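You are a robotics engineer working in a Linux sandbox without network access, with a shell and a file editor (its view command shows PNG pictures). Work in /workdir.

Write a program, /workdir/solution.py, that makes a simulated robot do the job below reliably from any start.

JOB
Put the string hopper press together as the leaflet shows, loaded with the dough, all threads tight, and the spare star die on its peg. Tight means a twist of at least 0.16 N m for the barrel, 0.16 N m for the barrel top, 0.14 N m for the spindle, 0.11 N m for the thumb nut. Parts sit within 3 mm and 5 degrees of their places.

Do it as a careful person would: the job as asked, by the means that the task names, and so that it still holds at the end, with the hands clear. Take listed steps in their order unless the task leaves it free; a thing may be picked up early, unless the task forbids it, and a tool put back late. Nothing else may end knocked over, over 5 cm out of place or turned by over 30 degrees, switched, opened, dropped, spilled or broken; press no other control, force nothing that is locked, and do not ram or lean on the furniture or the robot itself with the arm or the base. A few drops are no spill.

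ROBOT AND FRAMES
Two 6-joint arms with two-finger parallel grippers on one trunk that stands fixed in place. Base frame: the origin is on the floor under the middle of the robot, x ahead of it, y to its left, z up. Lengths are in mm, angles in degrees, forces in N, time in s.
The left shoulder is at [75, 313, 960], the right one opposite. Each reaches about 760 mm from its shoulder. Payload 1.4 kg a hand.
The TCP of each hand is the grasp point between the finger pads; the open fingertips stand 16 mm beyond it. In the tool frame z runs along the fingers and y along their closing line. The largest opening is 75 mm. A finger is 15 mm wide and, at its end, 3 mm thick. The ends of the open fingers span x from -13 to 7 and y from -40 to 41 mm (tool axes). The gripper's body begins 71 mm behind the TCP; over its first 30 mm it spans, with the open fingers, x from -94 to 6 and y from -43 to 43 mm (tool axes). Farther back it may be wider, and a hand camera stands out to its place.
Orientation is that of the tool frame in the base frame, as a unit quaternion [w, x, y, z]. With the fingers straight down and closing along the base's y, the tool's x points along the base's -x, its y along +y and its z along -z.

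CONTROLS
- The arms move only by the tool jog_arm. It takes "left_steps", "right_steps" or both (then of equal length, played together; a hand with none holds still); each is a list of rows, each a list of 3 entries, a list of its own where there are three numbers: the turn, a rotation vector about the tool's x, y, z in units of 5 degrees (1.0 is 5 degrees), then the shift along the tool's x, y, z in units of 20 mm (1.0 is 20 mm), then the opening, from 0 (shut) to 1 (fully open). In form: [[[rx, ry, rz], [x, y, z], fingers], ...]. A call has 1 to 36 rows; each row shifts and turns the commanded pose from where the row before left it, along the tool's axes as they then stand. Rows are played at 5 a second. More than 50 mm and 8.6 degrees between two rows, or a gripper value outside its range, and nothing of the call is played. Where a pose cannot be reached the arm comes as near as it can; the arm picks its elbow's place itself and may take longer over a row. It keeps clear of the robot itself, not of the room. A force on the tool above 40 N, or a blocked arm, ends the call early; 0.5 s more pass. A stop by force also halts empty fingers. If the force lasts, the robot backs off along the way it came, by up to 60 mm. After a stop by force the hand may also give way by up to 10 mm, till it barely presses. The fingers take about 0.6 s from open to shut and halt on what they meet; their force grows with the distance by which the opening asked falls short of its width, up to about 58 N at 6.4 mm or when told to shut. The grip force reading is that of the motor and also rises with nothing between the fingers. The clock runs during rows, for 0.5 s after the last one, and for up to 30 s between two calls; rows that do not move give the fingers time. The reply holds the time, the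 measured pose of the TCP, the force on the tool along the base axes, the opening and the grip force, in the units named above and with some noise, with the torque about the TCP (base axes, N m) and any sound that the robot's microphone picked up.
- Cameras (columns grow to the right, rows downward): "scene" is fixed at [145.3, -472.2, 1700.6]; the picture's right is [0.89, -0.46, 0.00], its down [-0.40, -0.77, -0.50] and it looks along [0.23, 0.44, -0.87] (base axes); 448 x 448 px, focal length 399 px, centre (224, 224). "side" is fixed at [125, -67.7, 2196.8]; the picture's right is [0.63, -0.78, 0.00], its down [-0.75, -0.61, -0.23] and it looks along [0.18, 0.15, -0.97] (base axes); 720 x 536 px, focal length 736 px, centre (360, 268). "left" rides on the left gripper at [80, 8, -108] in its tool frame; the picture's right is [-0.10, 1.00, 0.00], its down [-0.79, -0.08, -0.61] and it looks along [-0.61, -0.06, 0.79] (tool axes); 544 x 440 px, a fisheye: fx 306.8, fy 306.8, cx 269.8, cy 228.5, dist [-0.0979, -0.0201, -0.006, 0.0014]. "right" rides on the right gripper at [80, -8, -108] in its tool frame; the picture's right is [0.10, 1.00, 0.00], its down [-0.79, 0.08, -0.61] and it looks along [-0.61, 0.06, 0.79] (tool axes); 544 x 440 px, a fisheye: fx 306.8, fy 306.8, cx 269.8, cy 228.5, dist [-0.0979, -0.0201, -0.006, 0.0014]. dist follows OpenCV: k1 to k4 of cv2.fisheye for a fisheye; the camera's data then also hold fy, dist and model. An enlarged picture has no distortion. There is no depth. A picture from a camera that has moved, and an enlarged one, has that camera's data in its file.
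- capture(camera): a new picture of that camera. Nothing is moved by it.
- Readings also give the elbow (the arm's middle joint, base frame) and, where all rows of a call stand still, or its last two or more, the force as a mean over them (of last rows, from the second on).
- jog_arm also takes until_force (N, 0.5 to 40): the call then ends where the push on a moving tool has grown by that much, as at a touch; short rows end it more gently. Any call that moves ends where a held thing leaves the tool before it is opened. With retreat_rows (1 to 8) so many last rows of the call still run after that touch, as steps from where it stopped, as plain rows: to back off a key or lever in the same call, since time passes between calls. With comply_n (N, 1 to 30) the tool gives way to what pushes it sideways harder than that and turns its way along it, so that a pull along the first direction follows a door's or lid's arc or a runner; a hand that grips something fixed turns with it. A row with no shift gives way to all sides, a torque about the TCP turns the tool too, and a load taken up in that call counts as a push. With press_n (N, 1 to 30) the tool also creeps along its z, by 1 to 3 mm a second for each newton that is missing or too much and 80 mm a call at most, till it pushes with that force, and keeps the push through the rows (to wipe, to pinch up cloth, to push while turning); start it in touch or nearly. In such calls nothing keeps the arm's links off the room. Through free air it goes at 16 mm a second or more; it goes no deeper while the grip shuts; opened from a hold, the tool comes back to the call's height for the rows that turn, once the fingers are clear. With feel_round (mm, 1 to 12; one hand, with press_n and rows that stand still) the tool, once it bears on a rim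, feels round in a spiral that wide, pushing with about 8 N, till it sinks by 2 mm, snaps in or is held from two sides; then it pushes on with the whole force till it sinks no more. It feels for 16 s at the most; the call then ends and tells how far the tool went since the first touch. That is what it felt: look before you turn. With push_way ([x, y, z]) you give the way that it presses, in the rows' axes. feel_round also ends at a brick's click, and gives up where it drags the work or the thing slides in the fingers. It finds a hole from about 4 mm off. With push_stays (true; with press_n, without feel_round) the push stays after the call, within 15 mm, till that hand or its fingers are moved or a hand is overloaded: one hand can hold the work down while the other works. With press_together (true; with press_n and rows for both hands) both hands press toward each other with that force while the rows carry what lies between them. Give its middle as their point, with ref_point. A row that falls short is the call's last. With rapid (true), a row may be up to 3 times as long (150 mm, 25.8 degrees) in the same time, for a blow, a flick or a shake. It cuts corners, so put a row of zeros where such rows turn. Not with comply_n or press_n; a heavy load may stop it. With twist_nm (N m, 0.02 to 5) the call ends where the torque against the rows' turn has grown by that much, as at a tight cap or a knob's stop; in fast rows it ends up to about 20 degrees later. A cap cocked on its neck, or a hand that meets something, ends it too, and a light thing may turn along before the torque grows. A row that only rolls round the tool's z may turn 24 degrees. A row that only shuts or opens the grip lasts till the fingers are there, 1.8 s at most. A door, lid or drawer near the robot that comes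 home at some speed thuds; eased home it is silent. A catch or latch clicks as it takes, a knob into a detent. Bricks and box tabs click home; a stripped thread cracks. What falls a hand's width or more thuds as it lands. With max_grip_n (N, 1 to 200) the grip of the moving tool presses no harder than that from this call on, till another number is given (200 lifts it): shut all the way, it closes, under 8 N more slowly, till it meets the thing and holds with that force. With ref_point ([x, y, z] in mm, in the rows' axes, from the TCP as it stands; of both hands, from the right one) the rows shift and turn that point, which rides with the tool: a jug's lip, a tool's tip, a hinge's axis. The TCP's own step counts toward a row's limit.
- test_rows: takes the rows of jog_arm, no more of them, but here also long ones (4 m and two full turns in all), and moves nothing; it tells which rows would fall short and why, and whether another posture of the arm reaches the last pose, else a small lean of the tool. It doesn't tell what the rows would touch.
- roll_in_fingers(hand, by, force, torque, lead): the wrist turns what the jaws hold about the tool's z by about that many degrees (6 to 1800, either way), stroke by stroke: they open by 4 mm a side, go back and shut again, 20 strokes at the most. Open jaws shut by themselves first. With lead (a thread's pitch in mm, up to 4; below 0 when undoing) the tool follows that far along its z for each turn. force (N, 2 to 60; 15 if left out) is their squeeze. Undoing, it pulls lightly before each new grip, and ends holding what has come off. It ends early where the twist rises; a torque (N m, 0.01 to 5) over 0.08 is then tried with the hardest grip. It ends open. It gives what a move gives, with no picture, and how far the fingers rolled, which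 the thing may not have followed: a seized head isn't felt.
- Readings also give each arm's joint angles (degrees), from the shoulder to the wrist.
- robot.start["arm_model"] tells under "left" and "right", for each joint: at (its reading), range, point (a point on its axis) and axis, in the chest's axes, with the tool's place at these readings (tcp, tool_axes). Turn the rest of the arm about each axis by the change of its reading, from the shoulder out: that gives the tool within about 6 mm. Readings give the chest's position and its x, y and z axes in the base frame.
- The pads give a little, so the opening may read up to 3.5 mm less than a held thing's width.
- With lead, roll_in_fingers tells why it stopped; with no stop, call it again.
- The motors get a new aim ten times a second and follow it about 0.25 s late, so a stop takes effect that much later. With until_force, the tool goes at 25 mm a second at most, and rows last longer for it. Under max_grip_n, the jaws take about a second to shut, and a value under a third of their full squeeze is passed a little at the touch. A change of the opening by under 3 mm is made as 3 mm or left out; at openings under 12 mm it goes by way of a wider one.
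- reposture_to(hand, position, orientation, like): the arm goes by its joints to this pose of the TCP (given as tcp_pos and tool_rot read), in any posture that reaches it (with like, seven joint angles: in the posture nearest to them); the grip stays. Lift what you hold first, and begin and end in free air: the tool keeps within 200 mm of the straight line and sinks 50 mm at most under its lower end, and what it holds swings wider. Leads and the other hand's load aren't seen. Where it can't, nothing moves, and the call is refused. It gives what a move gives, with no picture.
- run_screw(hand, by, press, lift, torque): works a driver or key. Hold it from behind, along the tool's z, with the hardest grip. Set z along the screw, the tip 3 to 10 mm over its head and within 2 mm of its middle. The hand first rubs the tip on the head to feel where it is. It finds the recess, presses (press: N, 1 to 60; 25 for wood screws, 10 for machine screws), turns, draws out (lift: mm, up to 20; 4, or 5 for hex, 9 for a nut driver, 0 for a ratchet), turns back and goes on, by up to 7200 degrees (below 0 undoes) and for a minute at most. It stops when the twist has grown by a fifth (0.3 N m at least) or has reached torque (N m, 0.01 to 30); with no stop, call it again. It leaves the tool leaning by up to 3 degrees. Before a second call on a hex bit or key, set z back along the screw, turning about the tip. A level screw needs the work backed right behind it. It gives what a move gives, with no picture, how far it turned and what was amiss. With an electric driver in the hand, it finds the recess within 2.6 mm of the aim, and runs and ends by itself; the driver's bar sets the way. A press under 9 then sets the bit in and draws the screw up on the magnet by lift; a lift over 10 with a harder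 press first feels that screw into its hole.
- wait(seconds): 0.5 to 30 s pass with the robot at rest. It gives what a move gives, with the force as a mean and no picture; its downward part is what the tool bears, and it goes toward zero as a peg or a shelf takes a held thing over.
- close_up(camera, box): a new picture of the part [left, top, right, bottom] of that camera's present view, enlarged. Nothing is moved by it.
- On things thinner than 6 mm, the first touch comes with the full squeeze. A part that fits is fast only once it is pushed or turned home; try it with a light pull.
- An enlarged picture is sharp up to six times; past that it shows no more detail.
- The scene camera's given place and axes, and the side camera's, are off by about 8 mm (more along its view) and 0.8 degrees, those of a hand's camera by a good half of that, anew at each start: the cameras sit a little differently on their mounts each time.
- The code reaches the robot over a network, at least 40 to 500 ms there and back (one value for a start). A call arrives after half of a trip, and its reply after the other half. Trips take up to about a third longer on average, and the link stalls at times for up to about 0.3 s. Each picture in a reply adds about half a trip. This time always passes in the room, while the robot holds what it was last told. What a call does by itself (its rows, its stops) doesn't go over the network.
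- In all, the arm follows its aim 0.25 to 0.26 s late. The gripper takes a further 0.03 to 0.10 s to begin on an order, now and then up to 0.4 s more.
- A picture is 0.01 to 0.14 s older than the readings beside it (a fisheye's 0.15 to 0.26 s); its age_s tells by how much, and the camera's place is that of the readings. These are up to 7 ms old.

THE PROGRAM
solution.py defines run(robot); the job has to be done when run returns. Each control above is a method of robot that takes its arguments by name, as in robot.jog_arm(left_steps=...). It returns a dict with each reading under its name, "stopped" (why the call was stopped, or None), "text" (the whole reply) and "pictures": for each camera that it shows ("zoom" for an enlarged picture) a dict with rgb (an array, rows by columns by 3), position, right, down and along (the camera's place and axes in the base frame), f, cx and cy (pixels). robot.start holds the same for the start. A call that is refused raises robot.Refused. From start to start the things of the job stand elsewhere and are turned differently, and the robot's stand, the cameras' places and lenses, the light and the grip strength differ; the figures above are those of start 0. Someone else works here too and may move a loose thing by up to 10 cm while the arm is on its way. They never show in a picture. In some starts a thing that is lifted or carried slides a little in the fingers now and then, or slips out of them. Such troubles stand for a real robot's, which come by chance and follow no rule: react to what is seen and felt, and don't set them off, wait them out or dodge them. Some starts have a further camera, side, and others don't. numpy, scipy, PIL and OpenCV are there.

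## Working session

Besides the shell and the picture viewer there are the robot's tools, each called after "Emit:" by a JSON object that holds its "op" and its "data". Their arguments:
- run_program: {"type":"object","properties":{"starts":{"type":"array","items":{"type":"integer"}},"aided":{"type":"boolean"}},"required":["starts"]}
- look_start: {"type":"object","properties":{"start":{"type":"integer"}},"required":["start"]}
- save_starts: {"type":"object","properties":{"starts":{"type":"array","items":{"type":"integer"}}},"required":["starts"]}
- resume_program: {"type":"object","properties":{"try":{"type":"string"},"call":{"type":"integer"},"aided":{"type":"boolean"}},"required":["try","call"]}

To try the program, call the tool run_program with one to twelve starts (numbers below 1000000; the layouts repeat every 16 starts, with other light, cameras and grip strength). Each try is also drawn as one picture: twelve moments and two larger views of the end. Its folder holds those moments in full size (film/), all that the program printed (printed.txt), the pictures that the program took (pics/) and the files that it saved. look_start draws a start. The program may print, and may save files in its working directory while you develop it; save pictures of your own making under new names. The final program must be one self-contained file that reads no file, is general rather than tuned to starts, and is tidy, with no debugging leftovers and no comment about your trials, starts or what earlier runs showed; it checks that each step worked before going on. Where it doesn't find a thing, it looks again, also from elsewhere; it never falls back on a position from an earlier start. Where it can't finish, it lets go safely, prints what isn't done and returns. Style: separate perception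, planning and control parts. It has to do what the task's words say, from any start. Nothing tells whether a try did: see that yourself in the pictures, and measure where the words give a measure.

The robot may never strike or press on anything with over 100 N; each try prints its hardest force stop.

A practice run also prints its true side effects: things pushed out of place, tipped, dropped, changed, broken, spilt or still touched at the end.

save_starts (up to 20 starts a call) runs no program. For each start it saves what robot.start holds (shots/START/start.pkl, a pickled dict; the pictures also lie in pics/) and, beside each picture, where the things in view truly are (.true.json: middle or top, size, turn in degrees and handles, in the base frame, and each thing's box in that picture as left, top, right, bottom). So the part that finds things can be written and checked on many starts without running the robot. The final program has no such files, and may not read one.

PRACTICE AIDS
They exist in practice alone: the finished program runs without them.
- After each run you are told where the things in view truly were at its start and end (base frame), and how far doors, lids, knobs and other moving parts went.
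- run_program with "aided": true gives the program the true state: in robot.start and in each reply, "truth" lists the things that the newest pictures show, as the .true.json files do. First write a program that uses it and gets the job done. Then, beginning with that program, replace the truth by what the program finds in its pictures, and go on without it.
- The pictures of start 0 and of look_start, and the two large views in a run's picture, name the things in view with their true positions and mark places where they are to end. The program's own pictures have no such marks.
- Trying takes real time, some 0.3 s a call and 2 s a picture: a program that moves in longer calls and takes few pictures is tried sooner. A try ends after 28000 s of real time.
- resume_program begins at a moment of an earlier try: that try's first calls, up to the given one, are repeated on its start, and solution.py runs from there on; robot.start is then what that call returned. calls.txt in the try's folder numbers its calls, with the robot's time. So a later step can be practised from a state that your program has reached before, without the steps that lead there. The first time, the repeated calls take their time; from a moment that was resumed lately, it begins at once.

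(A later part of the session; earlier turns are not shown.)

View /workdir/runs/035_start0/film.png

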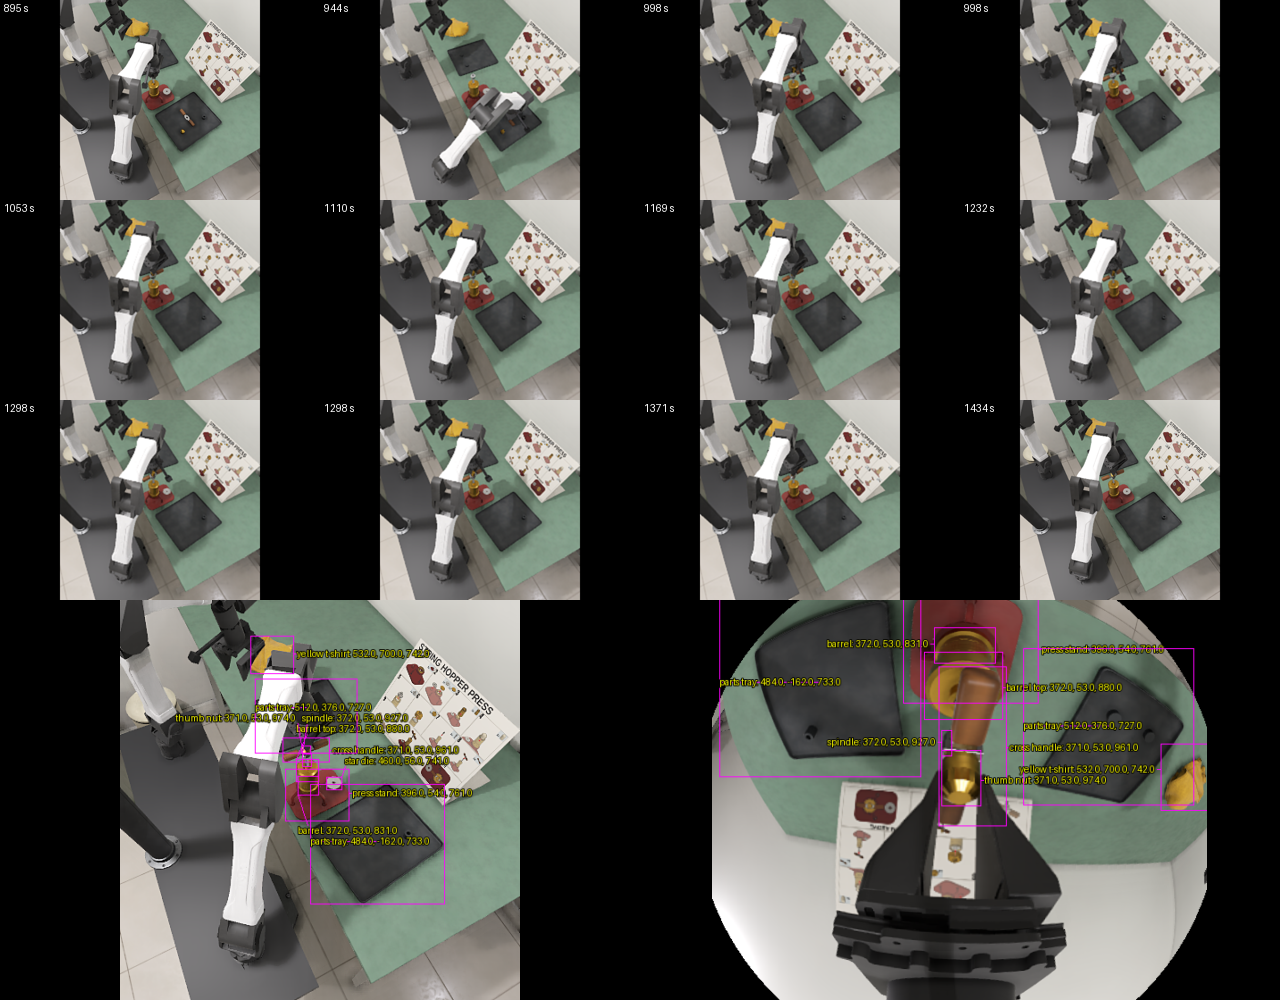

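```bash
cd /workdir && sed -n '/^\[50[89]\]/,/^\[535\]/p' runs/035_start0/dev.log | cut -c1-330 | grep -v "fit "; sed -n '524,527p' runs/035_start0/calls.txt | cut -c1-300
```

```text
[508] r swing<turn t1010 tip [364.1  52.8 974.5] lag [ 0.17  2.03 -1.36  1.61  0.59  0.76] gap 21.1 28.1 f [-5.9 -8.  -2.1] m [-0.02, -0.03, 0.06]
[509] r set_gap<grip_anew t1012 tip [364.5  52.4 975.2] lag [ 0.27  2.14 -1.38  1.62  0.67  0.74] gap 36.2 0.1 f [0.5 0.4 0.4] m [0.04, -0.01, -0.02]
[510] r swing<turn t1016 tip [362.6  54.  978.6] lag [-0.27  1.18 -1.39  0.97 -0.41 -0.24] gap 36.2 0.1 f [-6.8 -5.7 -4. ] m [-0.05, -0.01, -0.02]
[512] r settle<grip_anew t1018 tip [365.2  54.2 976. ] lag [-0.07  0.16 -0.84  0.58  0.21 -0.12] gap 36.2 0.0 f [8.7 8.2 5.2] m [-0.02, 0.12, 0.03]
[513] r settle<grip_anew t1019 tip [365.5  52.8 980.8] lag [-0.01 -0.13 -1.36  0.82  0.28 -0.04] gap 36.2 0.0 f [11.1 11.2  6. ] m [-0.08, 0.05, -0.02]
[514] r set_gap<grip t1021 tip [364.5  52.2 981.1] lag [-0.05  0.14 -1.81  0.9   0.27 -0.06] gap 20.5 31.4 f [-0.8 -0.2  0.1] m [0.14, -0.03, -0.01]
[514] WATCH grip_anew thumb nut est z 247.2 true (247.0, -98.0, 0) stand ([396.0, 54.0, 761.0], [720.0, 802.0], -178.0, 0)
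[515] r swing<turn t1026 tip [364.2  52.3 980.6] lag [ 0.08  2.34 -1.87  1.86  0.61  0.38] gap 20.3 31.1 f [-6.1 -8.  -0.1] m [-0.09, 0.03, 0.05]
[516] r set_gap<grip_anew t1028 tip [364.4  52.5 981.4] lag [ 0.11  2.29 -1.61  1.77  0.7   0.53] gap 36.4 0.0 f [2.7 3.7 2.6] m [-0.02, 0.06, -0.03]
[517] r swing<turn t1032 tip [363.   53.2 983.1] lag [-0.16  1.05 -1.36  0.8  -0.3  -0.27] gap 36.4 0.0 f [-5.2 -3.8 -3.1] m [-0.06, -0.01, -0.1]
[518] r settle<grip_anew t1033 tip [364.9  53.6 980. ] lag [ 0.01  0.68 -0.33  0.08  0.4  -0.03] gap 36.4 0.0 f [3.4 4.  4.5] m [-0.05, 0.09, -0.02]
[519] r set_gap<grip t1036 tip [364.7  53.5 977.4] lag [-0.    0.44 -0.48  0.13  0.39 -0.07] gap 20.7 34.3 f [2.2 2.5 3. ] m [-0.07, -0.02, -0.03]
[519] WATCH grip_anew thumb nut est z 246.8 true (247.0, 169.0, 0) stand ([396.0, 54.0, 761.0], [720.0, 802.0], -178.0, 0)
[520] r swing<turn t1040 tip [365.2  52.6 976.9] lag [ 0.18  1.98 -1.91  2.1   0.76  0.45] gap 20.7 34.2 f [-1.3 -2.2  2. ] m [-0.04, -0.02, 0.05]
[521] r set_gap<grip_anew t1042 tip [364.4  50.8 973. ] lag [ 0.22  1.23 -1.4   1.28  0.74  0.49] gap 35.6 0.1 f [-4.7 -6.4 -3.1] m [0.07, -0.02, 0.05]
[522] r swing<turn t1046 tip [362.8  53.9 982. ] lag [-0.24  1.7  -2.69  1.84 -0.45 -0.34] gap 35.6 0.1 f [-8.6 -7.3 -5. ] m [0.01, -0.02, -0.04]
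[523] r set_gap<grip t1048 tip [364.5  54.3 982.2] lag [-0.12  1.25 -1.86  1.55 -0.4  -0.15] gap 20.3 33.1 f [-6.5 -5.6 -2.3] m [-0.03, -0.12, -0.03]
[523] WATCH grip_anew thumb nut est z 246.5 true (247.0, 79.0, 0) stand ([396.0, 54.0, 761.0], [720.0, 802.0], -178.0, 0)
[524] r swing<turn t1053 tip [366.7  52.3 981.4] lag [ 0.26  2.75 -2.2   2.58  0.65  0.78] gap 20.3 33.0 f [-4.9 -5.9  0.4] m [-0.11, -0.05, 0.06]
[525] TEXT jog_arm None ["right hand out of reach, approached as far as the arm can: row 1 (row 1: the arm can't take that pose from this posture; short by 0.0 mm and 3.0 degrees)"]
[525] r set_gap<grip_anew t1055 tip [366.9  52.2 982.2] lag [ 0.33  2.74 -1.98  2.47  0.75  0.84] gap 36.4 0.0 f [ 0.   0.1 -0.1] m [-0.02, 0.04, 0.02]
[526] r swing<turn t1059 tip [364.   53.2 981. ] lag [  0.1    6.48 -11.43   8.36   0.59   0.56] gap 36.4 0.2 f [-5.2 -4.1 -3.2] m [0.0, -0.06, -0.02]
[527] r settle<grip_anew t1060 tip [363.6  52.5 976.9] lag [ 0.37  5.23 -9.27  6.9   1.04  1.15] gap 36.4 0.0 f [5.7 6.7 4.9] m [-0.03, 0.06, 0.1]
[528] r set_gap<grip t1062 tip [365.2  53.3 975.1] lag [ 0.35  5.18 -9.65  7.56  0.8   1.14] gap 20.7 33.5 f [0.6 0.6 1.6] m [0.0, -0.04, 0.04]
[528] WATCH grip_anew thumb nut est z 246.1 true (247.0, -11.0, 0) stand ([396.0, 54.0, 761.0], [720.0, 802.0], -178.0, 0)
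[529] r swing<turn t1066 tip [366.   52.4 974.2] lag [  0.21   6.34 -10.13   8.63   0.35   1.64] gap 20.7 33.8 f [-4.8 -6.2  0.2] m [-0.12, -0.17, 0.1]
[530] r set_gap<grip_anew t1069 tip [366.5  52.3 975. ] lag [  0.25   6.44 -10.16   8.72   0.39   1.81] gap 35.6 0.2 f [0.2 0.4 0.1] m [0.0, 0.03, -0.01]
[531] r swing<turn t1072 tip [363.7  53.5 981.6] lag [  0.04   5.98 -10.32   7.54   0.44   0.39] gap 35.6 0.1 f [-9.6 -7.7 -5.8] m [-0.01, -0.09, -0.04]
[533] r settle<grip_anew t1074 tip [365.   53.2 974.1] lag [ 0.2   3.56 -7.98  6.39  1.18  0.73] gap 35.6 0.2 f [4.7 6.5 3.3] m [-0.05, 0.08, 0.03]
[534] r settle<grip_anew t1075 tip [362.3  51.3 980.2] lag [  0.36   6.14 -10.03   7.68   1.24   1.15] gap 35.6 0.1 f [-5.2 -5.1 -3.9] m [0.04, -0.01, 0.04]
[535] r settle<grip_anew t1076 tip [362.7  51.8 976.4] lag [ 0.33  5.48 -9.64  7.25  0.93  1.02] gap 35.6 0.0 f [-4.7 -5.6 -3.6] m [0.06, -0.04, 0.06]
524 1053.0 s jog_arm
525 1055.0 s jog_arm
526 1058.6 s jog_arm
527 1059.7 s jog_arm
```

```bash
cd /workdir; wc -l src/*.py dev/*.py; cat src/00_head.py src/10_geometry.py src/20_models.py
```

```text
    17 src/00_head.py
   303 src/10_geometry.py
   172 src/20_models.py
    41 src/25_chain.py
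   241 src/30_fit.py
    84 src/32_search.py
    84 src/34_reckon.py
   145 src/36_world.py
   249 src/40_plan.py
   230 src/50_arm.py
   333 src/60_job.py
    17 dev/core.py
    17 dev/e1.py
    27 dev/e2.py
    18 dev/e3.py
    31 dev/e4.py
    11 dev/e5.py
    30 dev/e6.py
    17 dev/e7.py
    95 dev/hooks.py
    26 dev/k1.py
    33 dev/k2.py
    16 dev/k3.py
    12 dev/k4.py
     7 dev/k5.py
    33 dev/kin0.py
    24 dev/leaf.py
    48 dev/lib0.py
    43 dev/looks.py
    16 dev/meas.py
    15 dev/mont.py
    23 dev/s1.py
    20 dev/s3.py
    14 dev/s4.py
    15 dev/s5.py
    16 dev/s6.py
    18 dev/s7.py
    24 dev/s8.py
    14 dev/t.py
    14 dev/t1.py
    11 dev/truth.py
     8 dev/x1.py
    12 dev/x2.py
    15 dev/x3.py
    21 dev/x4.py
    29 dev/x5.py
    25 dev/x6.py
    16 dev/x7.py
     8 dev/x8.py
    10 dev/x9.py
  2748 total
"""Puts the string hopper press together as its leaflet shows.

Lengths are in mm, angles in degrees, forces in N. Poses are 4 x 4 matrices; a twist is a
shift followed by a rotation vector, both along the base axes.
"""

from dataclasses import dataclass
from functools import cache, cached_property

import cv2
import numpy as np
from scipy.spatial import ConvexHull
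from scipy.spatial.transform import Rotation


class Trouble(Exception):
    """A step did not work out."""


# ======================================================================
# Geometry
# ======================================================================

UP = np.array([0.0, 0.0, 1.0])


def unit(v):
    v = np.asarray(v, float)
    return v / np.maximum(np.linalg.norm(v, axis=-1, keepdims=True), 1e-12)


def norm(v):
    return float(np.linalg.norm(v))


def wrap(angle, period=360.0):
    return (angle + period / 2) % period - period / 2


def rotation(vector):
    """Rotation matrix of a rotation vector in degrees."""
    return cv2.Rodrigues(np.radians(np.asarray(vector, float)))[0]


def rotation_vector(matrix):
    return Rotation.from_matrix(matrix[:3, :3]).as_rotvec(degrees=True)


def pose(position=(0, 0, 0), turn=(0, 0, 0)):
    """4 x 4 pose from a position and a rotation matrix or vector."""
    turn = np.asarray(turn, float)
    result = np.eye(4)
    result[:3, :3] = turn if turn.ndim == 2 else rotation(turn)
    result[:3, 3] = position
    return result


def upright(x, y, z, yaw=0.0):
    return pose((x, y, z), (0, 0, yaw))


def inverse(frame):
    return pose(-frame[:3, :3].T @ frame[:3, 3], frame[:3, :3].T)


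def apply(frame, points):
    return np.asarray(points, float) @ frame[:3, :3].T + frame[:3, 3]


def shifted(frame, shift):
    return pose(frame[:3, 3] + shift, frame[:3, :3])


def turned(frame, turn, pivot):
    """The frame turned by a rotation vector (base axes) about a point."""
    matrix = rotation(turn)
    return pose(pivot + matrix @ (frame[:3, 3] - pivot), matrix @ frame[:3, :3])


def nudged(frame, twist):
    """The frame shifted by twist[:3] and turned by twist[3:] about its origin."""
    return pose(frame[:3, 3] + twist[:3], rotation(twist[3:]) @ frame[:3, :3])


def difference(frame, reference):
    """The twist for which nudged(reference, twist) is the frame."""
    return np.r_[frame[:3, 3] - reference[:3, 3],
                 rotation_vector(frame[:3, :3] @ reference[:3, :3].T)]


def carry_twist(origin, point):
    """The matrix that turns a twist about the origin into the same motion told about the point."""
    matrix = np.eye(6)
    matrix[:3, 3:] = np.radians(np.cross(np.eye(3), point - origin)).T
    return matrix


def yaw_of(frame):
    return np.degrees(np.arctan2(frame[1, 0], frame[0, 0]))


def lean_of(frame):
    """Rotation vector that takes the vertical to the frame's z axis."""
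    axis = np.cross(UP, frame[:3, 2])
    return unit(axis) * np.degrees(np.arctan2(norm(axis), frame[2, 2]))


def heading(angle):
    return np.array([np.cos(np.radians(angle)), np.sin(np.radians(angle)), 0.0])


def bearing(vector):
    return np.degrees(np.arctan2(vector[1], vector[0]))


def spaced(length, step):
    count = max(1, int(round(length / step)))
    return (np.arange(count) + 0.5) / count


class Turned:
    """A solid of revolution; its profile (r, z) runs counter-clockwise round the material."""

    def __init__(self, profile, frame=None, plain=()):
        self.profile = np.array(profile, float)
        self.frame = np.eye(4) if frame is None else frame
        self.back = inverse(self.frame)
        self.rims = [p for i, p in enumerate(self.profile) if p[0] > 0 and i not in plain]
        self.walls = [(a, b) for a, b in zip(self.profile, np.roll(self.profile, -1, 0))
                      if a[0] + b[0] > 0]

    def edges(self, eye, step):
        """Points and tangents of the rims and of the outline as seen from the eye."""
        eye = apply(self.back, eye)
        points, tangents = [np.zeros((0, 3))], [np.zeros((0, 3))]
        for r, z in self.rims:
            angle = 2 * np.pi * spaced(2 * np.pi * r, min(step, r))
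            cos, sin = np.cos(angle), np.sin(angle)
            points.append(np.c_[r * cos, r * sin, np.full_like(cos, z)])
            tangents.append(np.c_[-sin, cos, 0 * cos])
        for (r0, z0), (r1, z1) in self.walls:
            if z1 - z0 < step:
                continue
            cosine = (r0 + (r0 - r1) * (z0 - eye[2]) / (z1 - z0)) / max(norm(eye[:2]), 1e-6)
            for side in (-1, 1) if abs(cosine) < 1 else ():
                out = heading(bearing(eye) + side * np.degrees(np.arccos(cosine)))
                a, b = out * r0 + UP * z0, out * r1 + UP * z1
                points.append(a + np.outer(spaced(norm(b - a), step), b - a))
                tangents.append(np.tile(unit(b - a), (len(points[-1]), 1)))
        return apply(self.frame, np.vstack(points)), np.vstack(tangents) @ self.frame[:3, :3].T

    def hides(self, points, eye):
        """Which of the points have this solid between them and the eye."""
        p = apply(self.back, points)
        sight = apply(self.back, eye) - p
        reach = np.linalg.norm(sight, axis=1)
        d = sight / reach[:, None]
        d[np.abs(d[:, 2]) < 1e-9, 2] = 1e-9
        hidden = np.zeros(len(p), bool)
        for (r0, z0), (r1, z1) in self.walls:
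            if abs(z1 - z0) < 1e-6:
                t = (z0 - p[:, 2]) / d[:, 2]
                r = np.hypot(p[:, 0] + t * d[:, 0], p[:, 1] + t * d[:, 1])
                hidden |= (t > 0.3) & (t < reach) & (r > min(r0, r1)) & (r < max(r0, r1) - 0.01)
                continue
            slope = (r1 - r0) / (z1 - z0)
            r = r0 - 0.02 * np.sign(z1 - z0) + slope * (p[:, 2] - z0)
            a = d[:, 0] ** 2 + d[:, 1] ** 2 - (slope * d[:, 2]) ** 2 + 1e-12
            b = p[:, 0] * d[:, 0] + p[:, 1] * d[:, 1] - r * slope * d[:, 2]
            square = b * b - a * (p[:, 0] ** 2 + p[:, 1] ** 2 - r * r)
            for sign in (-1, 1):
                t = (-b + sign * np.sqrt(np.maximum(square, 0))) / a
                z = p[:, 2] + t * d[:, 2]
                hidden |= ((square > 0) & (t > 0.3) & (t < reach)
                           & (z > min(z0, z1)) & (z < max(z0, z1)))
        return hidden

    def distance(self, points):
        """How far the points lie outside the solid (negative inside)."""
        p = apply(self.back, points)
        flat = np.c_[np.hypot(p[:, 0], p[:, 1]), p[:, 2]]
        nearest, inside = np.full(len(p), np.inf), np.zeros(len(p), bool)
        for a, b in self.walls:
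            share = np.clip((flat - a) @ (b - a) / ((b - a) @ (b - a)), 0, 1)
            nearest = np.minimum(nearest, np.hypot(*(flat - a - np.outer(share, b - a)).T))
            if a[1] != b[1]:
                share = (flat[:, 1] - a[1]) / (b[1] - a[1])
                inside ^= (((flat[:, 1] >= a[1]) != (flat[:, 1] >= b[1]))
                           & (flat[:, 0] < a[0] + share * (b[0] - a[0])))
        return np.where(inside, -nearest, nearest)

    def hulls(self):
        """Corners of convex pieces whose pictures together make up the solid's picture."""
        ring = np.array([heading(angle) for angle in range(0, 360, 15)])
        return [apply(self.frame, np.vstack([ring * r + UP * z for r, z in (a, b)]))
                for a, b in self.walls if b[1] > a[1]]


class Block:
    """The convex hull of some corners. Its edges are its outline and its sharp creases.

    seams are heights at which it goes on in another block, without an edge.
    """

    def __init__(self, corners, crease=40.0, seams=()):
        self.corners = np.array(corners, float)
        hull = ConvexHull(self.corners)
        self.planes = hull.equations
        pairs = [(f, g, np.delete(hull.simplices[f], k))
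                 for f, row in enumerate(hull.neighbors) for k, g in enumerate(row) if g > f]
        pairs = [pair for pair in pairs
                 if not any((self.corners[pair[2], 2] == z).all() for z in seams)]
        self.faces = np.array([pair[:2] for pair in pairs])
        self.ends = self.corners[np.array([pair[2] for pair in pairs])]
        normals = self.planes[self.faces, :3]
        self.sharp = (normals[:, 0] * normals[:, 1]).sum(1) < np.cos(np.radians(crease))

    def edges(self, eye, step):
        facing = (self.planes @ np.r_[eye, 1] > 0)[self.faces].sum(1)
        points, tangents = [np.zeros((0, 3))], [np.zeros((0, 3))]
        for a, b in self.ends[(facing == 1) | ((facing == 2) & self.sharp)]:
            if norm(b - a) > 0.4 * step:
                points.append(a + np.outer(spaced(norm(b - a), step), b - a))
                tangents.append(np.tile(unit(b - a), (len(points[-1]), 1)))
        return np.vstack(points), np.vstack(tangents)

    def hides(self, points, eye):
        start = points @ self.planes[:, :3].T + self.planes[:, 3] + 0.05
        rate = (eye - points) @ self.planes[:, :3].T
        t = -start / np.where(np.abs(rate) < 1e-9, 1e-9, rate)
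        enter = np.where(rate < 0, t, 0).max(1)
        leave = np.where(rate >= 0, t, 1).min(1)
        return enter < leave

    def distance(self, points):
        return (points @ self.planes[:, :3].T + self.planes[:, 3]).max(1)

    def hulls(self):
        return [self.corners]


class Lines:
    """Edges that belong to no solid of their own: a closed line through some corners."""

    def __init__(self, corners):
        self.corners = np.array(corners, float)

    def edges(self, eye, step):
        pairs = list(zip(self.corners, np.roll(self.corners, -1, 0)))
        points = [a + np.outer(spaced(norm(b - a), step), b - a) for a, b in pairs]
        tangents = [np.tile(unit(b - a), (len(p), 1)) for (a, b), p in zip(pairs, points)]
        return np.vstack(points), np.vstack(tangents)

    def hides(self, points, eye):
        return np.zeros(len(points), bool)

    def distance(self, points):
        return np.full(len(points), np.inf)

    def hulls(self):
        return []


class Group:
    """Shapes that stand together at some pose. Those of a blank group show no edges."""

    def __init__(self, shapes, frame=None, blank=False):
        self.shapes, self.blank = shapes, blank
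        self.pose = np.eye(4) if frame is None else frame.copy()

    @property
    def position(self):
        return self.pose[:3, 3]

    def edges(self, eye, step):
        eye = apply(inverse(self.pose), eye)
        parts = [(np.zeros((0, 3)),) * 2]
        parts += [shape.edges(eye, step) for shape in self.shapes if not self.blank]
        points, tangents = map(np.vstack, zip(*parts))
        return apply(self.pose, points), tangents @ self.pose[:3, :3].T

    def hides(self, points, eye):
        back = inverse(self.pose)
        points, eye = apply(back, points), apply(back, eye)
        hidden = np.zeros(len(points), bool)
        for shape in self.shapes:
            if not hidden.all():
                hidden[~hidden] = shape.hides(points[~hidden], eye)
        return hidden

    def distance(self, points):
        points = apply(inverse(self.pose), points)
        return np.min([np.full(len(points), np.inf),
                       *(shape.distance(points) for shape in self.shapes)], 0)

    def hulls(self):
        return [apply(self.pose, hull) for shape in self.shapes for hull in shape.hulls()]


def rod(a, b, radius):
    a, b = np.array(a, float), np.array(b, float)
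    z = unit(b - a)
    x = unit(np.cross(z, [0.3, 1.0, 0.1]))
    profile = [(0, 0), (radius, 0), (radius, norm(b - a)), (0, norm(b - a))]
    return Turned(profile, pose(a, np.c_[x, np.cross(z, x), z]), plain=(1, 2))


def slab(x, y, z, length, width, radius, pieces=6):
    """Corners of a level rectangle with rounded corners."""
    corners = []
    for quarter, (sx, sy) in enumerate(((1, 1), (-1, 1), (-1, -1), (1, -1))):
        centre = np.array([x + sx * (length / 2 - radius), y + sy * (width / 2 - radius), z])
        angles = np.linspace(0, 90, pieces + 1) if radius else [0]
        corners += [centre + radius * heading(90 * quarter + a) for a in angles]
    return corners


def box(x, y, z):
    """The block between these ranges along the three axes."""
    return Block([(a, b, c) for a in x for b in y for c in z])


# ======================================================================
# The kit and the hand. Each part has its own frame, with z up from its underside.
# ======================================================================

PLATE = (-25.0, 183.6, 135.6, 30.0)     # middle along x, length, width, corner radius
PEG_X = -89.1                           # the stand's frame lies on the axis of its ring
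RING_WIDTH, RING_TOP = 54.0, 82.0
TRAY_FLOOR = 4.0
SQUARE_MOUTH = 241.5                    # the handle's height when it meets the spindle's square


@dataclass(eq=False)
class Kind:
    """What is known of a part beforehand."""

    name: str
    shapes: list
    colours: tuple              # the colour classes that it shows
    height: float
    radius: float
    seat: tuple = (0, 0, 0)     # its place in the stand's frame
    period: float = 0.0         # the turn after which it looks the same; 0 if it is round
    rest: float = TRAY_FLOOR    # the height over the table at which it waits
    holder: tuple = ()          # shapes that stay behind when it is taken
    patch: tuple = ()           # the shapes that show its colour, if not all do
    width: float = 0.0          # where it is gripped: its width there,
    grip: float = 0.0           # the height of the fingertips,
    leeway: float = 2.0         # how far that may be off,
    squeeze: float = 30.0       # the force,
    bite: float = 9.0           # how much less than its width the fingers are asked for,
    tilt: float = 10.0          # and the tilt of the hand that suits best
    weight: float = 0.0
    mouth: float = 0.0          # the height of its underside when it first meets the press
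    play: float = 0.8           # how far aside it may be there
    release: float = 0.0        # and when it is let go or its thread begins
    pitch: float = 0.0
    tight: float = 0.0          # the twist in N m that it needs


def stand_shapes():
    x, length, width, corner = PLATE
    levels = ((2.0, 1.4), (3.4, 0.0), (10.3, 0.0), (11.7, 1.4))
    plate = [c for z, cut in levels
             for c in slab(x, 0, z, length - 2 * cut, width - 2 * cut, corner - cut)]
    shapes = [
        Block(plate, crease=60),
        Turned([(20.4, 61), (36.03, 61), (36.03, 70), (27.02, 70), (27.02, 81.15), (26.4, 82),
                (24.8, 82), (24.1, 81.3), (24.1, 79), (20.4, 79), (20.4, 70)], plain=(5, 7)),
        Turned([(0, 11.7), (13, 11.7), (13, 19.8), (2.7, 19.8), (2.7, 27.8), (1.45, 29.9),
                (0, 29.9)], pose((PEG_X, 0, 0)))]
    for out in map(heading, (0, 120, 240)):
        shapes += [rod(out * 55.85 + UP * 18, out * 54.4 + UP * 38, 4.2),
                   rod(out * 52.6 + UP * 46, out * 38.7 + UP * 60, 4.2),
                   Turned([(0, 11.7), (7.9, 11.7), (5.95, 16.7), (0, 16.7)], pose(out * 56.1))]
    return shapes


def handle_shapes():
    shapes = [box((-11, 11), (-10.8, 10.8), (0, 7.7)), Lines(slab(0, 0, 7.7, 9.9, 9.9, 0))]
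    rounding = [(3.9 * (1 - np.sin(a)), 3.9 * (1 - np.cos(a))) for a in np.radians((0, 30, 60, 90))]
    for side in (-1, 1):
        wood = [c for rise, cut in rounding for z in (rise, 15 - rise)
                for c in slab(41 * side, 0, z, 42 - 2 * cut, 17.8 - 2 * cut, 3.9 - cut, 3)]
        shapes += [Block(wood, crease=89), box((11 * side, 20 * side), (-7, 7), (1.2, 6.7))]
    return shapes


STAND = Kind(
    "stand", stand_shapes(), ("red", "brass"), RING_TOP, 130, period=360, rest=0,
    width=RING_WIDTH, grip=74.5, squeeze=50)
STAR_DIE = Kind(
    "star die", [Turned([(0, 0), (23.5, 0), (23.5, 3), (0, 3)])],
    ("pale",), 3, 23.5, (PEG_X, 0, 19.8), rest=14, width=47, grip=-2.5, leeway=1.5, squeeze=20, weight=0.3,
    mouth=29.9, release=21)
BRASS_DIE = Kind(
    "brass die",
    [Turned([(0, 0), (23, 0), (23.5, 0.5), (23.5, 2.5), (23, 3), (0, 3)], plain=(1, 3))],
    ("brass",), 3, 23.5, (0, 0, 79), rest=14, width=47, grip=-0.7, leeway=1, squeeze=20, tilt=0, weight=0.3,
    mouth=82, release=82)
BARREL = Kind(
    "barrel",
    [Turned([(27.5, 0), (30.55, 0), (30.55, 15.1), (26.5, 18.4), (26.5, 80.8), (25.2, 82),
             (22.45, 82), (22.45, 12), (27.5, 12)], plain=(5,))],
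    ("brass",), 82, 31, (0, 0, 70), width=53.2, grip=52, squeeze=40, weight=3.3,
    mouth=82, release=76, pitch=2, tight=0.16)
DOUGH = Kind(
    "dough",
    [Turned([(0, 0), (18.7, 0), (20.7, 2), (20.7, 51), (18.7, 54), (0, 54)], plain=(1, 3))],
    ("pale",), 54, 20.7, (0, 0, 82), width=41.4, grip=41, squeeze=3, bite=6.5, weight=0.8,
    mouth=152, release=115)
PISTON = Kind(
    "piston",
    [Turned([(0, 0), (20.1, 0), (21.5, 1.4), (21.5, 8), (8, 8), (8, 24), (0, 24)], plain=(1,))],
    ("pale",), 24, 21.5, (0, 0, 136), width=16, grip=13, squeeze=30, weight=0.5,
    mouth=152, release=138)
TOP = Kind(
    "barrel top",
    [Turned([(27, 0), (30, 0), (30, 20), (26, 24), (11, 24), (11, 36), (6.5, 36), (5.3, 34.8),
             (5.3, 10), (27, 10)], plain=(7, 8, 9))],
    ("brass",), 36, 30, (0, 0, 142), width=60, grip=7, squeeze=40, weight=1.8,
    mouth=152, release=148, pitch=2, tight=0.16)
SPINDLE = Kind(
    "spindle",
    [Turned([(0, 0), (3.7, 0), (4.95, 1.3), (4.95, 60), (11.95, 60), (11.95, 72), (2.92, 72),
             (2.92, 89), (2, 90.3), (0, 90.3)], plain=(1, 3, 6, 7)),
     Block([*slab(0, 0, 72, 8.56, 8.56, 0.6, 1), *slab(0, 0, 78.9, 8.56, 8.56, 0.6, 1),
            *slab(0, 0, 79.5, 7.36, 7.36, 0)], crease=30)],
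    ("pale",), 90, 12, (0, 0, 162), period=90,
    patch=(Turned([(0, 60), (12, 60), (12, 72), (4, 72), (3, 90), (0, 90)]),),
    holder=(Turned([(6.2, 0), (11, 0), (11, 22), (6.2, 22)]),),
    width=24, grip=60, squeeze=40, weight=0.8, mouth=178, play=1.4, release=174, pitch=3, tight=0.14)
HANDLE = Kind(
    "cross handle", handle_shapes(), ("wood", "pale"), 15, 63, (0, 0, 234), period=180,
    width=21.6, grip=2, leeway=1.2, squeeze=40, weight=0.6, mouth=252.3, release=235.5)
NUT = Kind(
    "thumb nut", [Turned([(0, 0), (11, 0), (11, 20), (6, 24), (0, 24)])],
    ("brass",), 24, 11, (0, 0, 242), width=22, grip=13, leeway=1.5, squeeze=35, weight=0.5,
    mouth=252.3, release=248, pitch=1.5, tight=0.11)
PARTS = (STAR_DIE, BRASS_DIE, BARREL, DOUGH, PISTON, TOP, SPINDLE, HANDLE, NUT)


@cache
def held_shapes(kind, gap):
    """A part's shapes between fingers that close along its y. The dough gives in the grip."""
    if kind is not DOUGH:
        return kind.shapes
    ring = np.array([heading(angle) for angle in np.arange(0, 360, 7.5)]) * (1, gap / kind.width, 0)
    return [Block(np.vstack([ring * r + UP * z for r, z in kind.shapes[0].profile if r]), crease=30)]


FULL_GAP = 75.0
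FINGERTIP = np.array([0.6, 0.0, 16.0])      # the middle between the fingers' ends, in tool axes
FINGER_FRONT = 6.55
# Cuts through a finger: z, back edge inside and outside, thickness in front and at the back.
FINGER_CUTS = ((16.0, -5.3, -5.3, 2.96, 2.96), (-10.65, -28.1, -28.1, 7.14, 7.04),
               (-32.0, -42.7, -48.7, 15.6, 14.65), (-50.0, -96.0, -96.0, 23.0, 18.0),
               (-60.0, -96.0, -96.0, 23.0, 18.0))
# Balls (x, y, z, radius) round the gripper's body, its camera and the wrist.
HAND_BALLS = np.array([(x, y, -80, 22) for x in (-80, -45, -10) for y in (-42, -14, 14, 42)]
                      + [(88, y, -120, 26) for y in (-12, 12)] + [(45, 0, -135, 28)]
                      + [(-44, 0, z, 48) for z in (-130, -170, -210, -240)], float)


def finger_cut(index, gap, side):
    z, inner_back, outer_back, front, back = FINGER_CUTS[index]
    y = gap / 2 + 0.0246 * (FINGERTIP[2] - z)
    return np.array([(FINGER_FRONT, side * y, z), (inner_back, side * y, z),
                     (outer_back, side * (y + back), z), (FINGER_FRONT, side * (y + front), z)])


def hand_shapes(gap):
    """The gripper as its camera sees it; only the fingers' ends are modelled closely."""
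    seams = [cut[0] for cut in FINGER_CUTS[1:]]
    pieces = [[Block(np.vstack([finger_cut(i, gap, side), finger_cut(i + 1, gap, side)]), 170, seams)
               for side in (-1, 1)] for i in range(len(FINGER_CUTS) - 1)]
    body = box((-100, 12), (-66, 66), (-200, -56))
    return [*pieces[0], *pieces[1], Group([*pieces[2], *pieces[3], body], blank=True)]


@cache
def hand_balls(gap):
    """Balls (x, y, z, radius) that cover the hand's surface, in tool axes."""
    points = []
    for side in (-1, 1):
        for i, rows in enumerate((6, 3, 3)):
            for share in np.arange(rows + (i == 2)) / rows:
                cut = (1 - share) * finger_cut(i, gap, side) + share * finger_cut(i + 1, gap, side)
                for a, b in (cut[:2], cut[2:]):
                    points += list(np.linspace(a, b, 2 + int(norm(a - b) / 9)))
    return np.vstack([np.c_[points, np.zeros(len(points))], HAND_BALLS])
```

```bash
cd /workdir; cat src/25_chain.py src/30_fit.py
```

```text
class Chain:
    """One arm's joints, as its readings tell them."""

    def __init__(self, model, chest):
        self.used = [i for i, (low, high) in enumerate(model["range"]) if high > low]
        self.zero = np.array(model["at"], float)[self.used]
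        self.low, self.high = np.array(model["range"], float)[self.used].T
        self.points = apply(chest, model["point"])[self.used]
        self.axes = unit(np.array(model["axis"], float)[self.used]) @ chest[:3, :3].T
        axes = Rotation.from_matrix(np.array(model["tool_axes"], float).T).as_matrix()
        self.tool = chest @ pose(model["tcp"], axes)

    def forward(self, joints):
        """The tool's pose, its twist for a degree of each joint, and the joints' places."""
        turn, shift, points, axes = np.eye(3), np.zeros(3), [], []
        for point, axis, change in zip(self.points, self.axes, joints - self.zero):
            points.append(turn @ point + shift)
            axes.append(turn @ axis)
            turn = turn @ rotation(axis * change)
            shift = points[-1] - turn @ point
        tool, points, axes = pose(shift, turn) @ self.tool, np.array(points), np.array(axes)
        rates = np.c_[np.radians(np.cross(axes, tool[:3, 3] - points)), axes].T
        return tool, rates, points


def solve_joints(forward, target, joints, low=-np.inf, high=np.inf):
    """Joint angles within the limits that bring the tool to the target, or None."""
    weights, last = np.array([1, 1, 1, 4, 4, 4.0]), np.inf
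    for _ in range(30):
        tool, rates = forward(joints)[:2]
        miss, rates = difference(target, tool) * weights, rates * weights[:, None]
        if norm(miss) < 0.03:
            return joints
        if abs(last - norm(miss)) < 0.003 * norm(miss):
            break
        change = np.linalg.solve(rates.T @ rates + 0.02 * np.eye(6), rates.T @ miss)
        change *= min(1.0, 30 / max(np.abs(change).max(), 1e-9))
        joints, last = np.clip(joints + change, low, high), norm(miss)
    return None


# ======================================================================
# Perception: pictures, and fitting models to their edges
# ======================================================================

PIXEL_MIDDLE = 0.5
FIELD_ANGLE = 1.25      # radians off a camera's axis up to which its lens model is trusted
EDGE_CONTRAST = 12.0
FAINTEST_EDGE = 0.2
EDGE_NOISE = 1.2        # pixels


def camera_pose(picture):
    axes = np.array([picture["right"], picture["down"], picture["along"]], float).T
    return pose(picture["position"], Rotation.from_matrix(axes).as_matrix())


def pick_pixels(image, pixels):
    flat = np.asarray(pixels, np.float32).reshape(-1, 2)
    padded = np.resize(flat, (-(-len(flat) // 512), 512, 2))
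    values = cv2.remap(image, padded, None, cv2.INTER_LINEAR, borderMode=cv2.BORDER_REPLICATE)
    return values.reshape(padded.shape[0] * 512, -1)[:len(flat)].reshape(*pixels.shape[:-1], -1)


def ramp(values, low, high):
    return np.clip((values - low) / (high - low), 0, 1)


class View:
    """A picture, with the pose of its camera and the things known to stand before it."""

    def __init__(self, picture, frame=None):
        self.rgb = picture["rgb"]
        self.height, self.width = self.rgb.shape[:2]
        self.f = float(picture["f"])
        self.centre = np.array([picture["cx"], picture["cy"]], float) - PIXEL_MIDDLE
        self.dist = np.array(picture["dist"], float) if "dist" in picture else None
        self.pose = camera_pose(picture) if frame is None else frame
        self.screens = []
        self.smoothed, self.classes = {}, {}

    @property
    def eye(self):
        return self.pose[:3, 3]

    def bend(self, angle):
        k1, k2, k3, k4 = self.dist
        square = angle * angle
        return angle * (1 + square * (k1 + square * (k2 + square * (k3 + square * k4))))

    def project(self, points):
        """Pixels of points in the base frame; far outside the picture for those not in sight."""
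        local = apply(inverse(self.pose), np.atleast_2d(points))
        radial = np.maximum(np.hypot(local[:, 0], local[:, 1]), 1e-9)
        angle = np.arctan2(radial, local[:, 2])
        limited = np.minimum(angle, FIELD_ANGLE)
        spread = np.tan(limited) if self.dist is None else self.bend(limited)
        spread = np.where(angle > FIELD_ANGLE, 20.0, spread)
        return self.centre + local[:, :2] * (self.f * spread / radial)[:, None]

    def rays(self, pixels):
        flat = (np.atleast_2d(pixels) - self.centre) / self.f
        if self.dist is not None:
            radial = np.maximum(np.linalg.norm(flat, axis=1), 1e-9)
            angles = np.linspace(0, FIELD_ANGLE, 200)
            flat = flat * (np.tan(np.interp(radial, self.bend(angles), angles)) / radial)[:, None]
        return unit(np.c_[flat, np.ones(len(flat))]) @ self.pose[:3, :3].T

    def on_level(self, pixels, z):
        """Where the sight lines through these pixels meet the height z."""
        rays = self.rays(pixels)
        return self.eye + rays * ((z - self.eye[2]) / np.minimum(rays[:, 2], -1e-6))[:, None]

    def inside(self, pixels, margin=2):
        return ((pixels >= margin) & (pixels <= (self.width - 1 - margin,
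                                                 self.height - 1 - margin))).all(-1)

    def shows(self, points):
        return self.inside(self.project(points)) & ~Group(self.screens).hides(points, self.eye)

    def scale(self, point):
        """Pixels for a millimetre at this point."""
        return self.f / norm(point - self.eye)

    def sample(self, pixels, blur=0.8):
        """Colours at these pixels, with the dark tones stretched."""
        if blur not in self.smoothed:
            tones = 100 * np.log(self.rgb.astype(np.float32) + 60)
            self.smoothed[blur] = cv2.GaussianBlur(tones, (0, 0), blur)
        return pick_pixels(self.smoothed[blur], pixels)

    def colour(self, *names):
        """How much each pixel belongs to one of these colour classes, from 0 to 1."""
        if not self.classes:
            rgb = cv2.GaussianBlur(self.rgb.astype(np.float32), (0, 0), 0.8) + 4
            hue, saturation, value = cv2.split(cv2.cvtColor(rgb, cv2.COLOR_RGB2HSV))
            hue = wrap(hue)
            green = ramp(rgb[..., 1] / np.maximum(rgb[..., 0], rgb[..., 2]), 1.04, 1.10)
            self.classes = {
                "green": green * ramp(value, 35, 55),
                "red": ramp(abs(hue - 3), 15, 9) * ramp(saturation, 0.32, 0.45),
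                "wood": ramp(abs(hue - 22), 15, 10) * ramp(saturation, 0.3, 0.4),
                "brass": ramp(abs(hue - 43), 22, 15) * ramp(saturation, 0.36, 0.5),
                "pale": ramp(saturation, 0.34, 0.24) * ramp(value, 100, 135) * (1 - green)}
        return np.max([self.classes[name] for name in names], 0).astype(np.float32)

    @cached_property
    def blind(self):
        """The pixels in which the hand or what it holds is in the way."""
        size = (self.width // 6, self.height // 6)
        pixels = (np.stack(np.meshgrid(*map(np.arange, size)), -1).reshape(-1, 2) + 0.5) * 6
        hidden = Group(self.screens).hides(self.eye + 400 * self.rays(pixels), self.eye)
        mask = cv2.dilate(hidden.reshape(size[::-1]).astype(np.float32), np.ones((2, 2)))
        return cv2.resize(mask, (self.width, self.height))

    def silhouette(self, body):
        mask = np.zeros((self.height, self.width), np.uint8)
        for hull in body.hulls():
            corners = np.round(16 * self.project(hull)).astype(np.int32)
            cv2.fillConvexPoly(mask, cv2.convexHull(corners), 1, cv2.LINE_8, 4)
        return mask


class Outline:
    """The edges of one body that one view should show."""

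    def __init__(self, view, body, obstacles=(), spacing=5.0):
        self.view, self.body = view, body
        step = max(spacing / view.scale(body.position), 0.5)
        points, tangents = body.edges(view.eye, step)
        seen = view.inside(view.project(points), 4)
        seen[seen] = ~Group([body, *obstacles]).hides(points[seen], view.eye)
        self.points = apply(inverse(body.pose), points[seen])
        self.tangents = tangents[seen] @ body.pose[:3, :3]

    def __len__(self):
        return len(self.points)

    def place(self):
        """The edge points in the base frame, their pixels, and the edges' normals there."""
        points = apply(self.body.pose, self.points)
        pixels = self.view.project(points)
        ahead = self.view.project(points + 0.1 * self.tangents @ self.body.pose[:3, :3].T)
        along = unit(ahead - pixels)
        return points, pixels, np.c_[-along[:, 1], along[:, 0]]

    def contrast(self, pixels, normals, blur):
        """How strongly the picture changes across the edges at these pixels, from 0 to 1."""
        along = normals[..., ::-1] * (1, -1) * 1.5 * blur
        change = sum(self.view.sample(pixels + 0.7 * blur * normals + k * along, blur)
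                     - self.view.sample(pixels - 0.7 * blur * normals + k * along, blur)
                     for k in (-1, 1))
        strength = np.linalg.norm(change, axis=-1) / 2
        return strength / (strength + EDGE_CONTRAST) * self.view.inside(pixels)

    def offsets(self, reach):
        """For each point, the way along its normal to the likeliest edge, and its worth."""
        _, pixels, normals = self.place()
        blur = 0.8 if reach < 5 else 1.4 if reach < 10 else 2.4
        count = np.ceil(reach / blur * 1.6)
        steps = np.arange(-count, count + 1) * blur / 1.6
        strength = self.contrast(pixels[:, None] + steps[:, None] * normals[:, None],
                                 normals[:, None], blur)
        before, middle, after = strength[:, :-2], strength[:, 1:-1], strength[:, 2:]
        peak = (middle >= before) & (middle > after) & (middle > FAINTEST_EDGE)
        way = steps[1:-1] + (blur / 3.2) * (before - after) / np.minimum(
            before - 2 * middle + after, -1e-6)
        merit = np.where(peak, middle * np.exp(-2.0 * (steps[1:-1] / reach) ** 2), 0)
        rows, best = np.arange(len(pixels)), merit.argmax(1)
        return way[rows, best] * peak[rows, best], (middle * peak)[rows, best]

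    def support(self, reach=2.0):
        """The share of the edge points that have an edge of the picture close by."""
        if len(self) < 8:
            return 0.0
        way, worth = self.offsets(max(reach, 2.0) + 1)
        return float(np.mean((worth > 0) & (np.abs(way) < reach)))

    def best_shift(self, reach):
        """The shift in the picture, up to reach pixels, that suits the edges best."""
        _, pixels, normals = self.place()
        every = slice(None, None, max(1, len(pixels) // 150))
        shift = np.zeros(2)
        while reach > 2:
            blur = 0.8 if reach < 12 else 1.4 if reach < 24 else 2.4
            count = np.ceil(reach / blur / 1.5)
            line = np.arange(-count, count + 1) * blur * 1.5
            grid = shift + np.stack(np.meshgrid(line, line), -1).reshape(-1, 2)
            scores = self.contrast(pixels[every] + grid[:, None], normals[None, every], blur)
            shift = grid[scores.mean(1).argmax()]
            reach = 0 if blur == 0.8 else 2.5 * blur
        return shift


@dataclass
class Fit:
    """Where a body was seen, how surely, and the share of its edges that bear it out."""

    pose: np.ndarray
    covariance: np.ndarray
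    support: float


def fit_edges(view, expected, spread, obstacles=(), slide=0.0, reach=8.0):
    """Moves a body from its expected pose till it lies on the picture's edges.

    spread is that pose's covariance, or its six standard deviations. The body is first slid
    across the picture by up to slide mm; then edges are sought up to reach pixels away.
    """
    covariance = np.asarray(spread, float)
    covariance = covariance if covariance.ndim == 2 else np.diag(covariance ** 2)
    prior = np.linalg.inv(covariance)
    body, obstacles = Group(expected.shapes, expected.pose), [*view.screens, *obstacles]
    outline = Outline(view, body, obstacles)
    if slide and len(outline) >= 8:
        middle = outline.place()[0].mean(0)
        shift = outline.best_shift(min(slide * view.scale(middle), 90))
        ray = view.rays(view.project(middle) + shift)[0]
        body.pose = shifted(body.pose, view.eye + ray * norm(middle - view.eye) - middle)
    reaches = [r for r in (20, 14, 10, 7, 5, 3, 2, 2) if r <= reach]
    for stage, radius in enumerate(reaches):
        if stage == len(reaches) - 2 or (stage == 0 and slide) or radius == 10:
            outline = Outline(view, body, obstacles)
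        if len(outline) < 8:
            return Fit(expected.pose, covariance, 0.0)
        _, pixels, normals = outline.place()
        way, worth = outline.offsets(radius)
        found = pixels + way[:, None] * normals
        for _ in range(3):
            points = apply(body.pose, outline.points)
            pixels = view.project(points)
            gradient = np.stack([((view.project(points + 0.05 * axis) - pixels) * normals).sum(1)
                                 for axis in np.eye(3)], 1) / 0.05
            rates = np.c_[gradient, np.radians(np.cross(points - body.position, gradient))]
            miss = ((found - pixels) * normals).sum(1)
            weight = worth / (1 + (3 * miss / radius) ** 2) ** 2 / max(EDGE_NOISE, radius / 2) ** 2
            matrix = prior + rates.T @ (rates * weight[:, None])
            vector = prior @ difference(expected.pose, body.pose) + rates.T @ (miss * weight)
            body.pose = nudged(body.pose, np.linalg.solve(matrix, vector))
    return Fit(body.pose, np.linalg.inv(matrix), outline.support())
```

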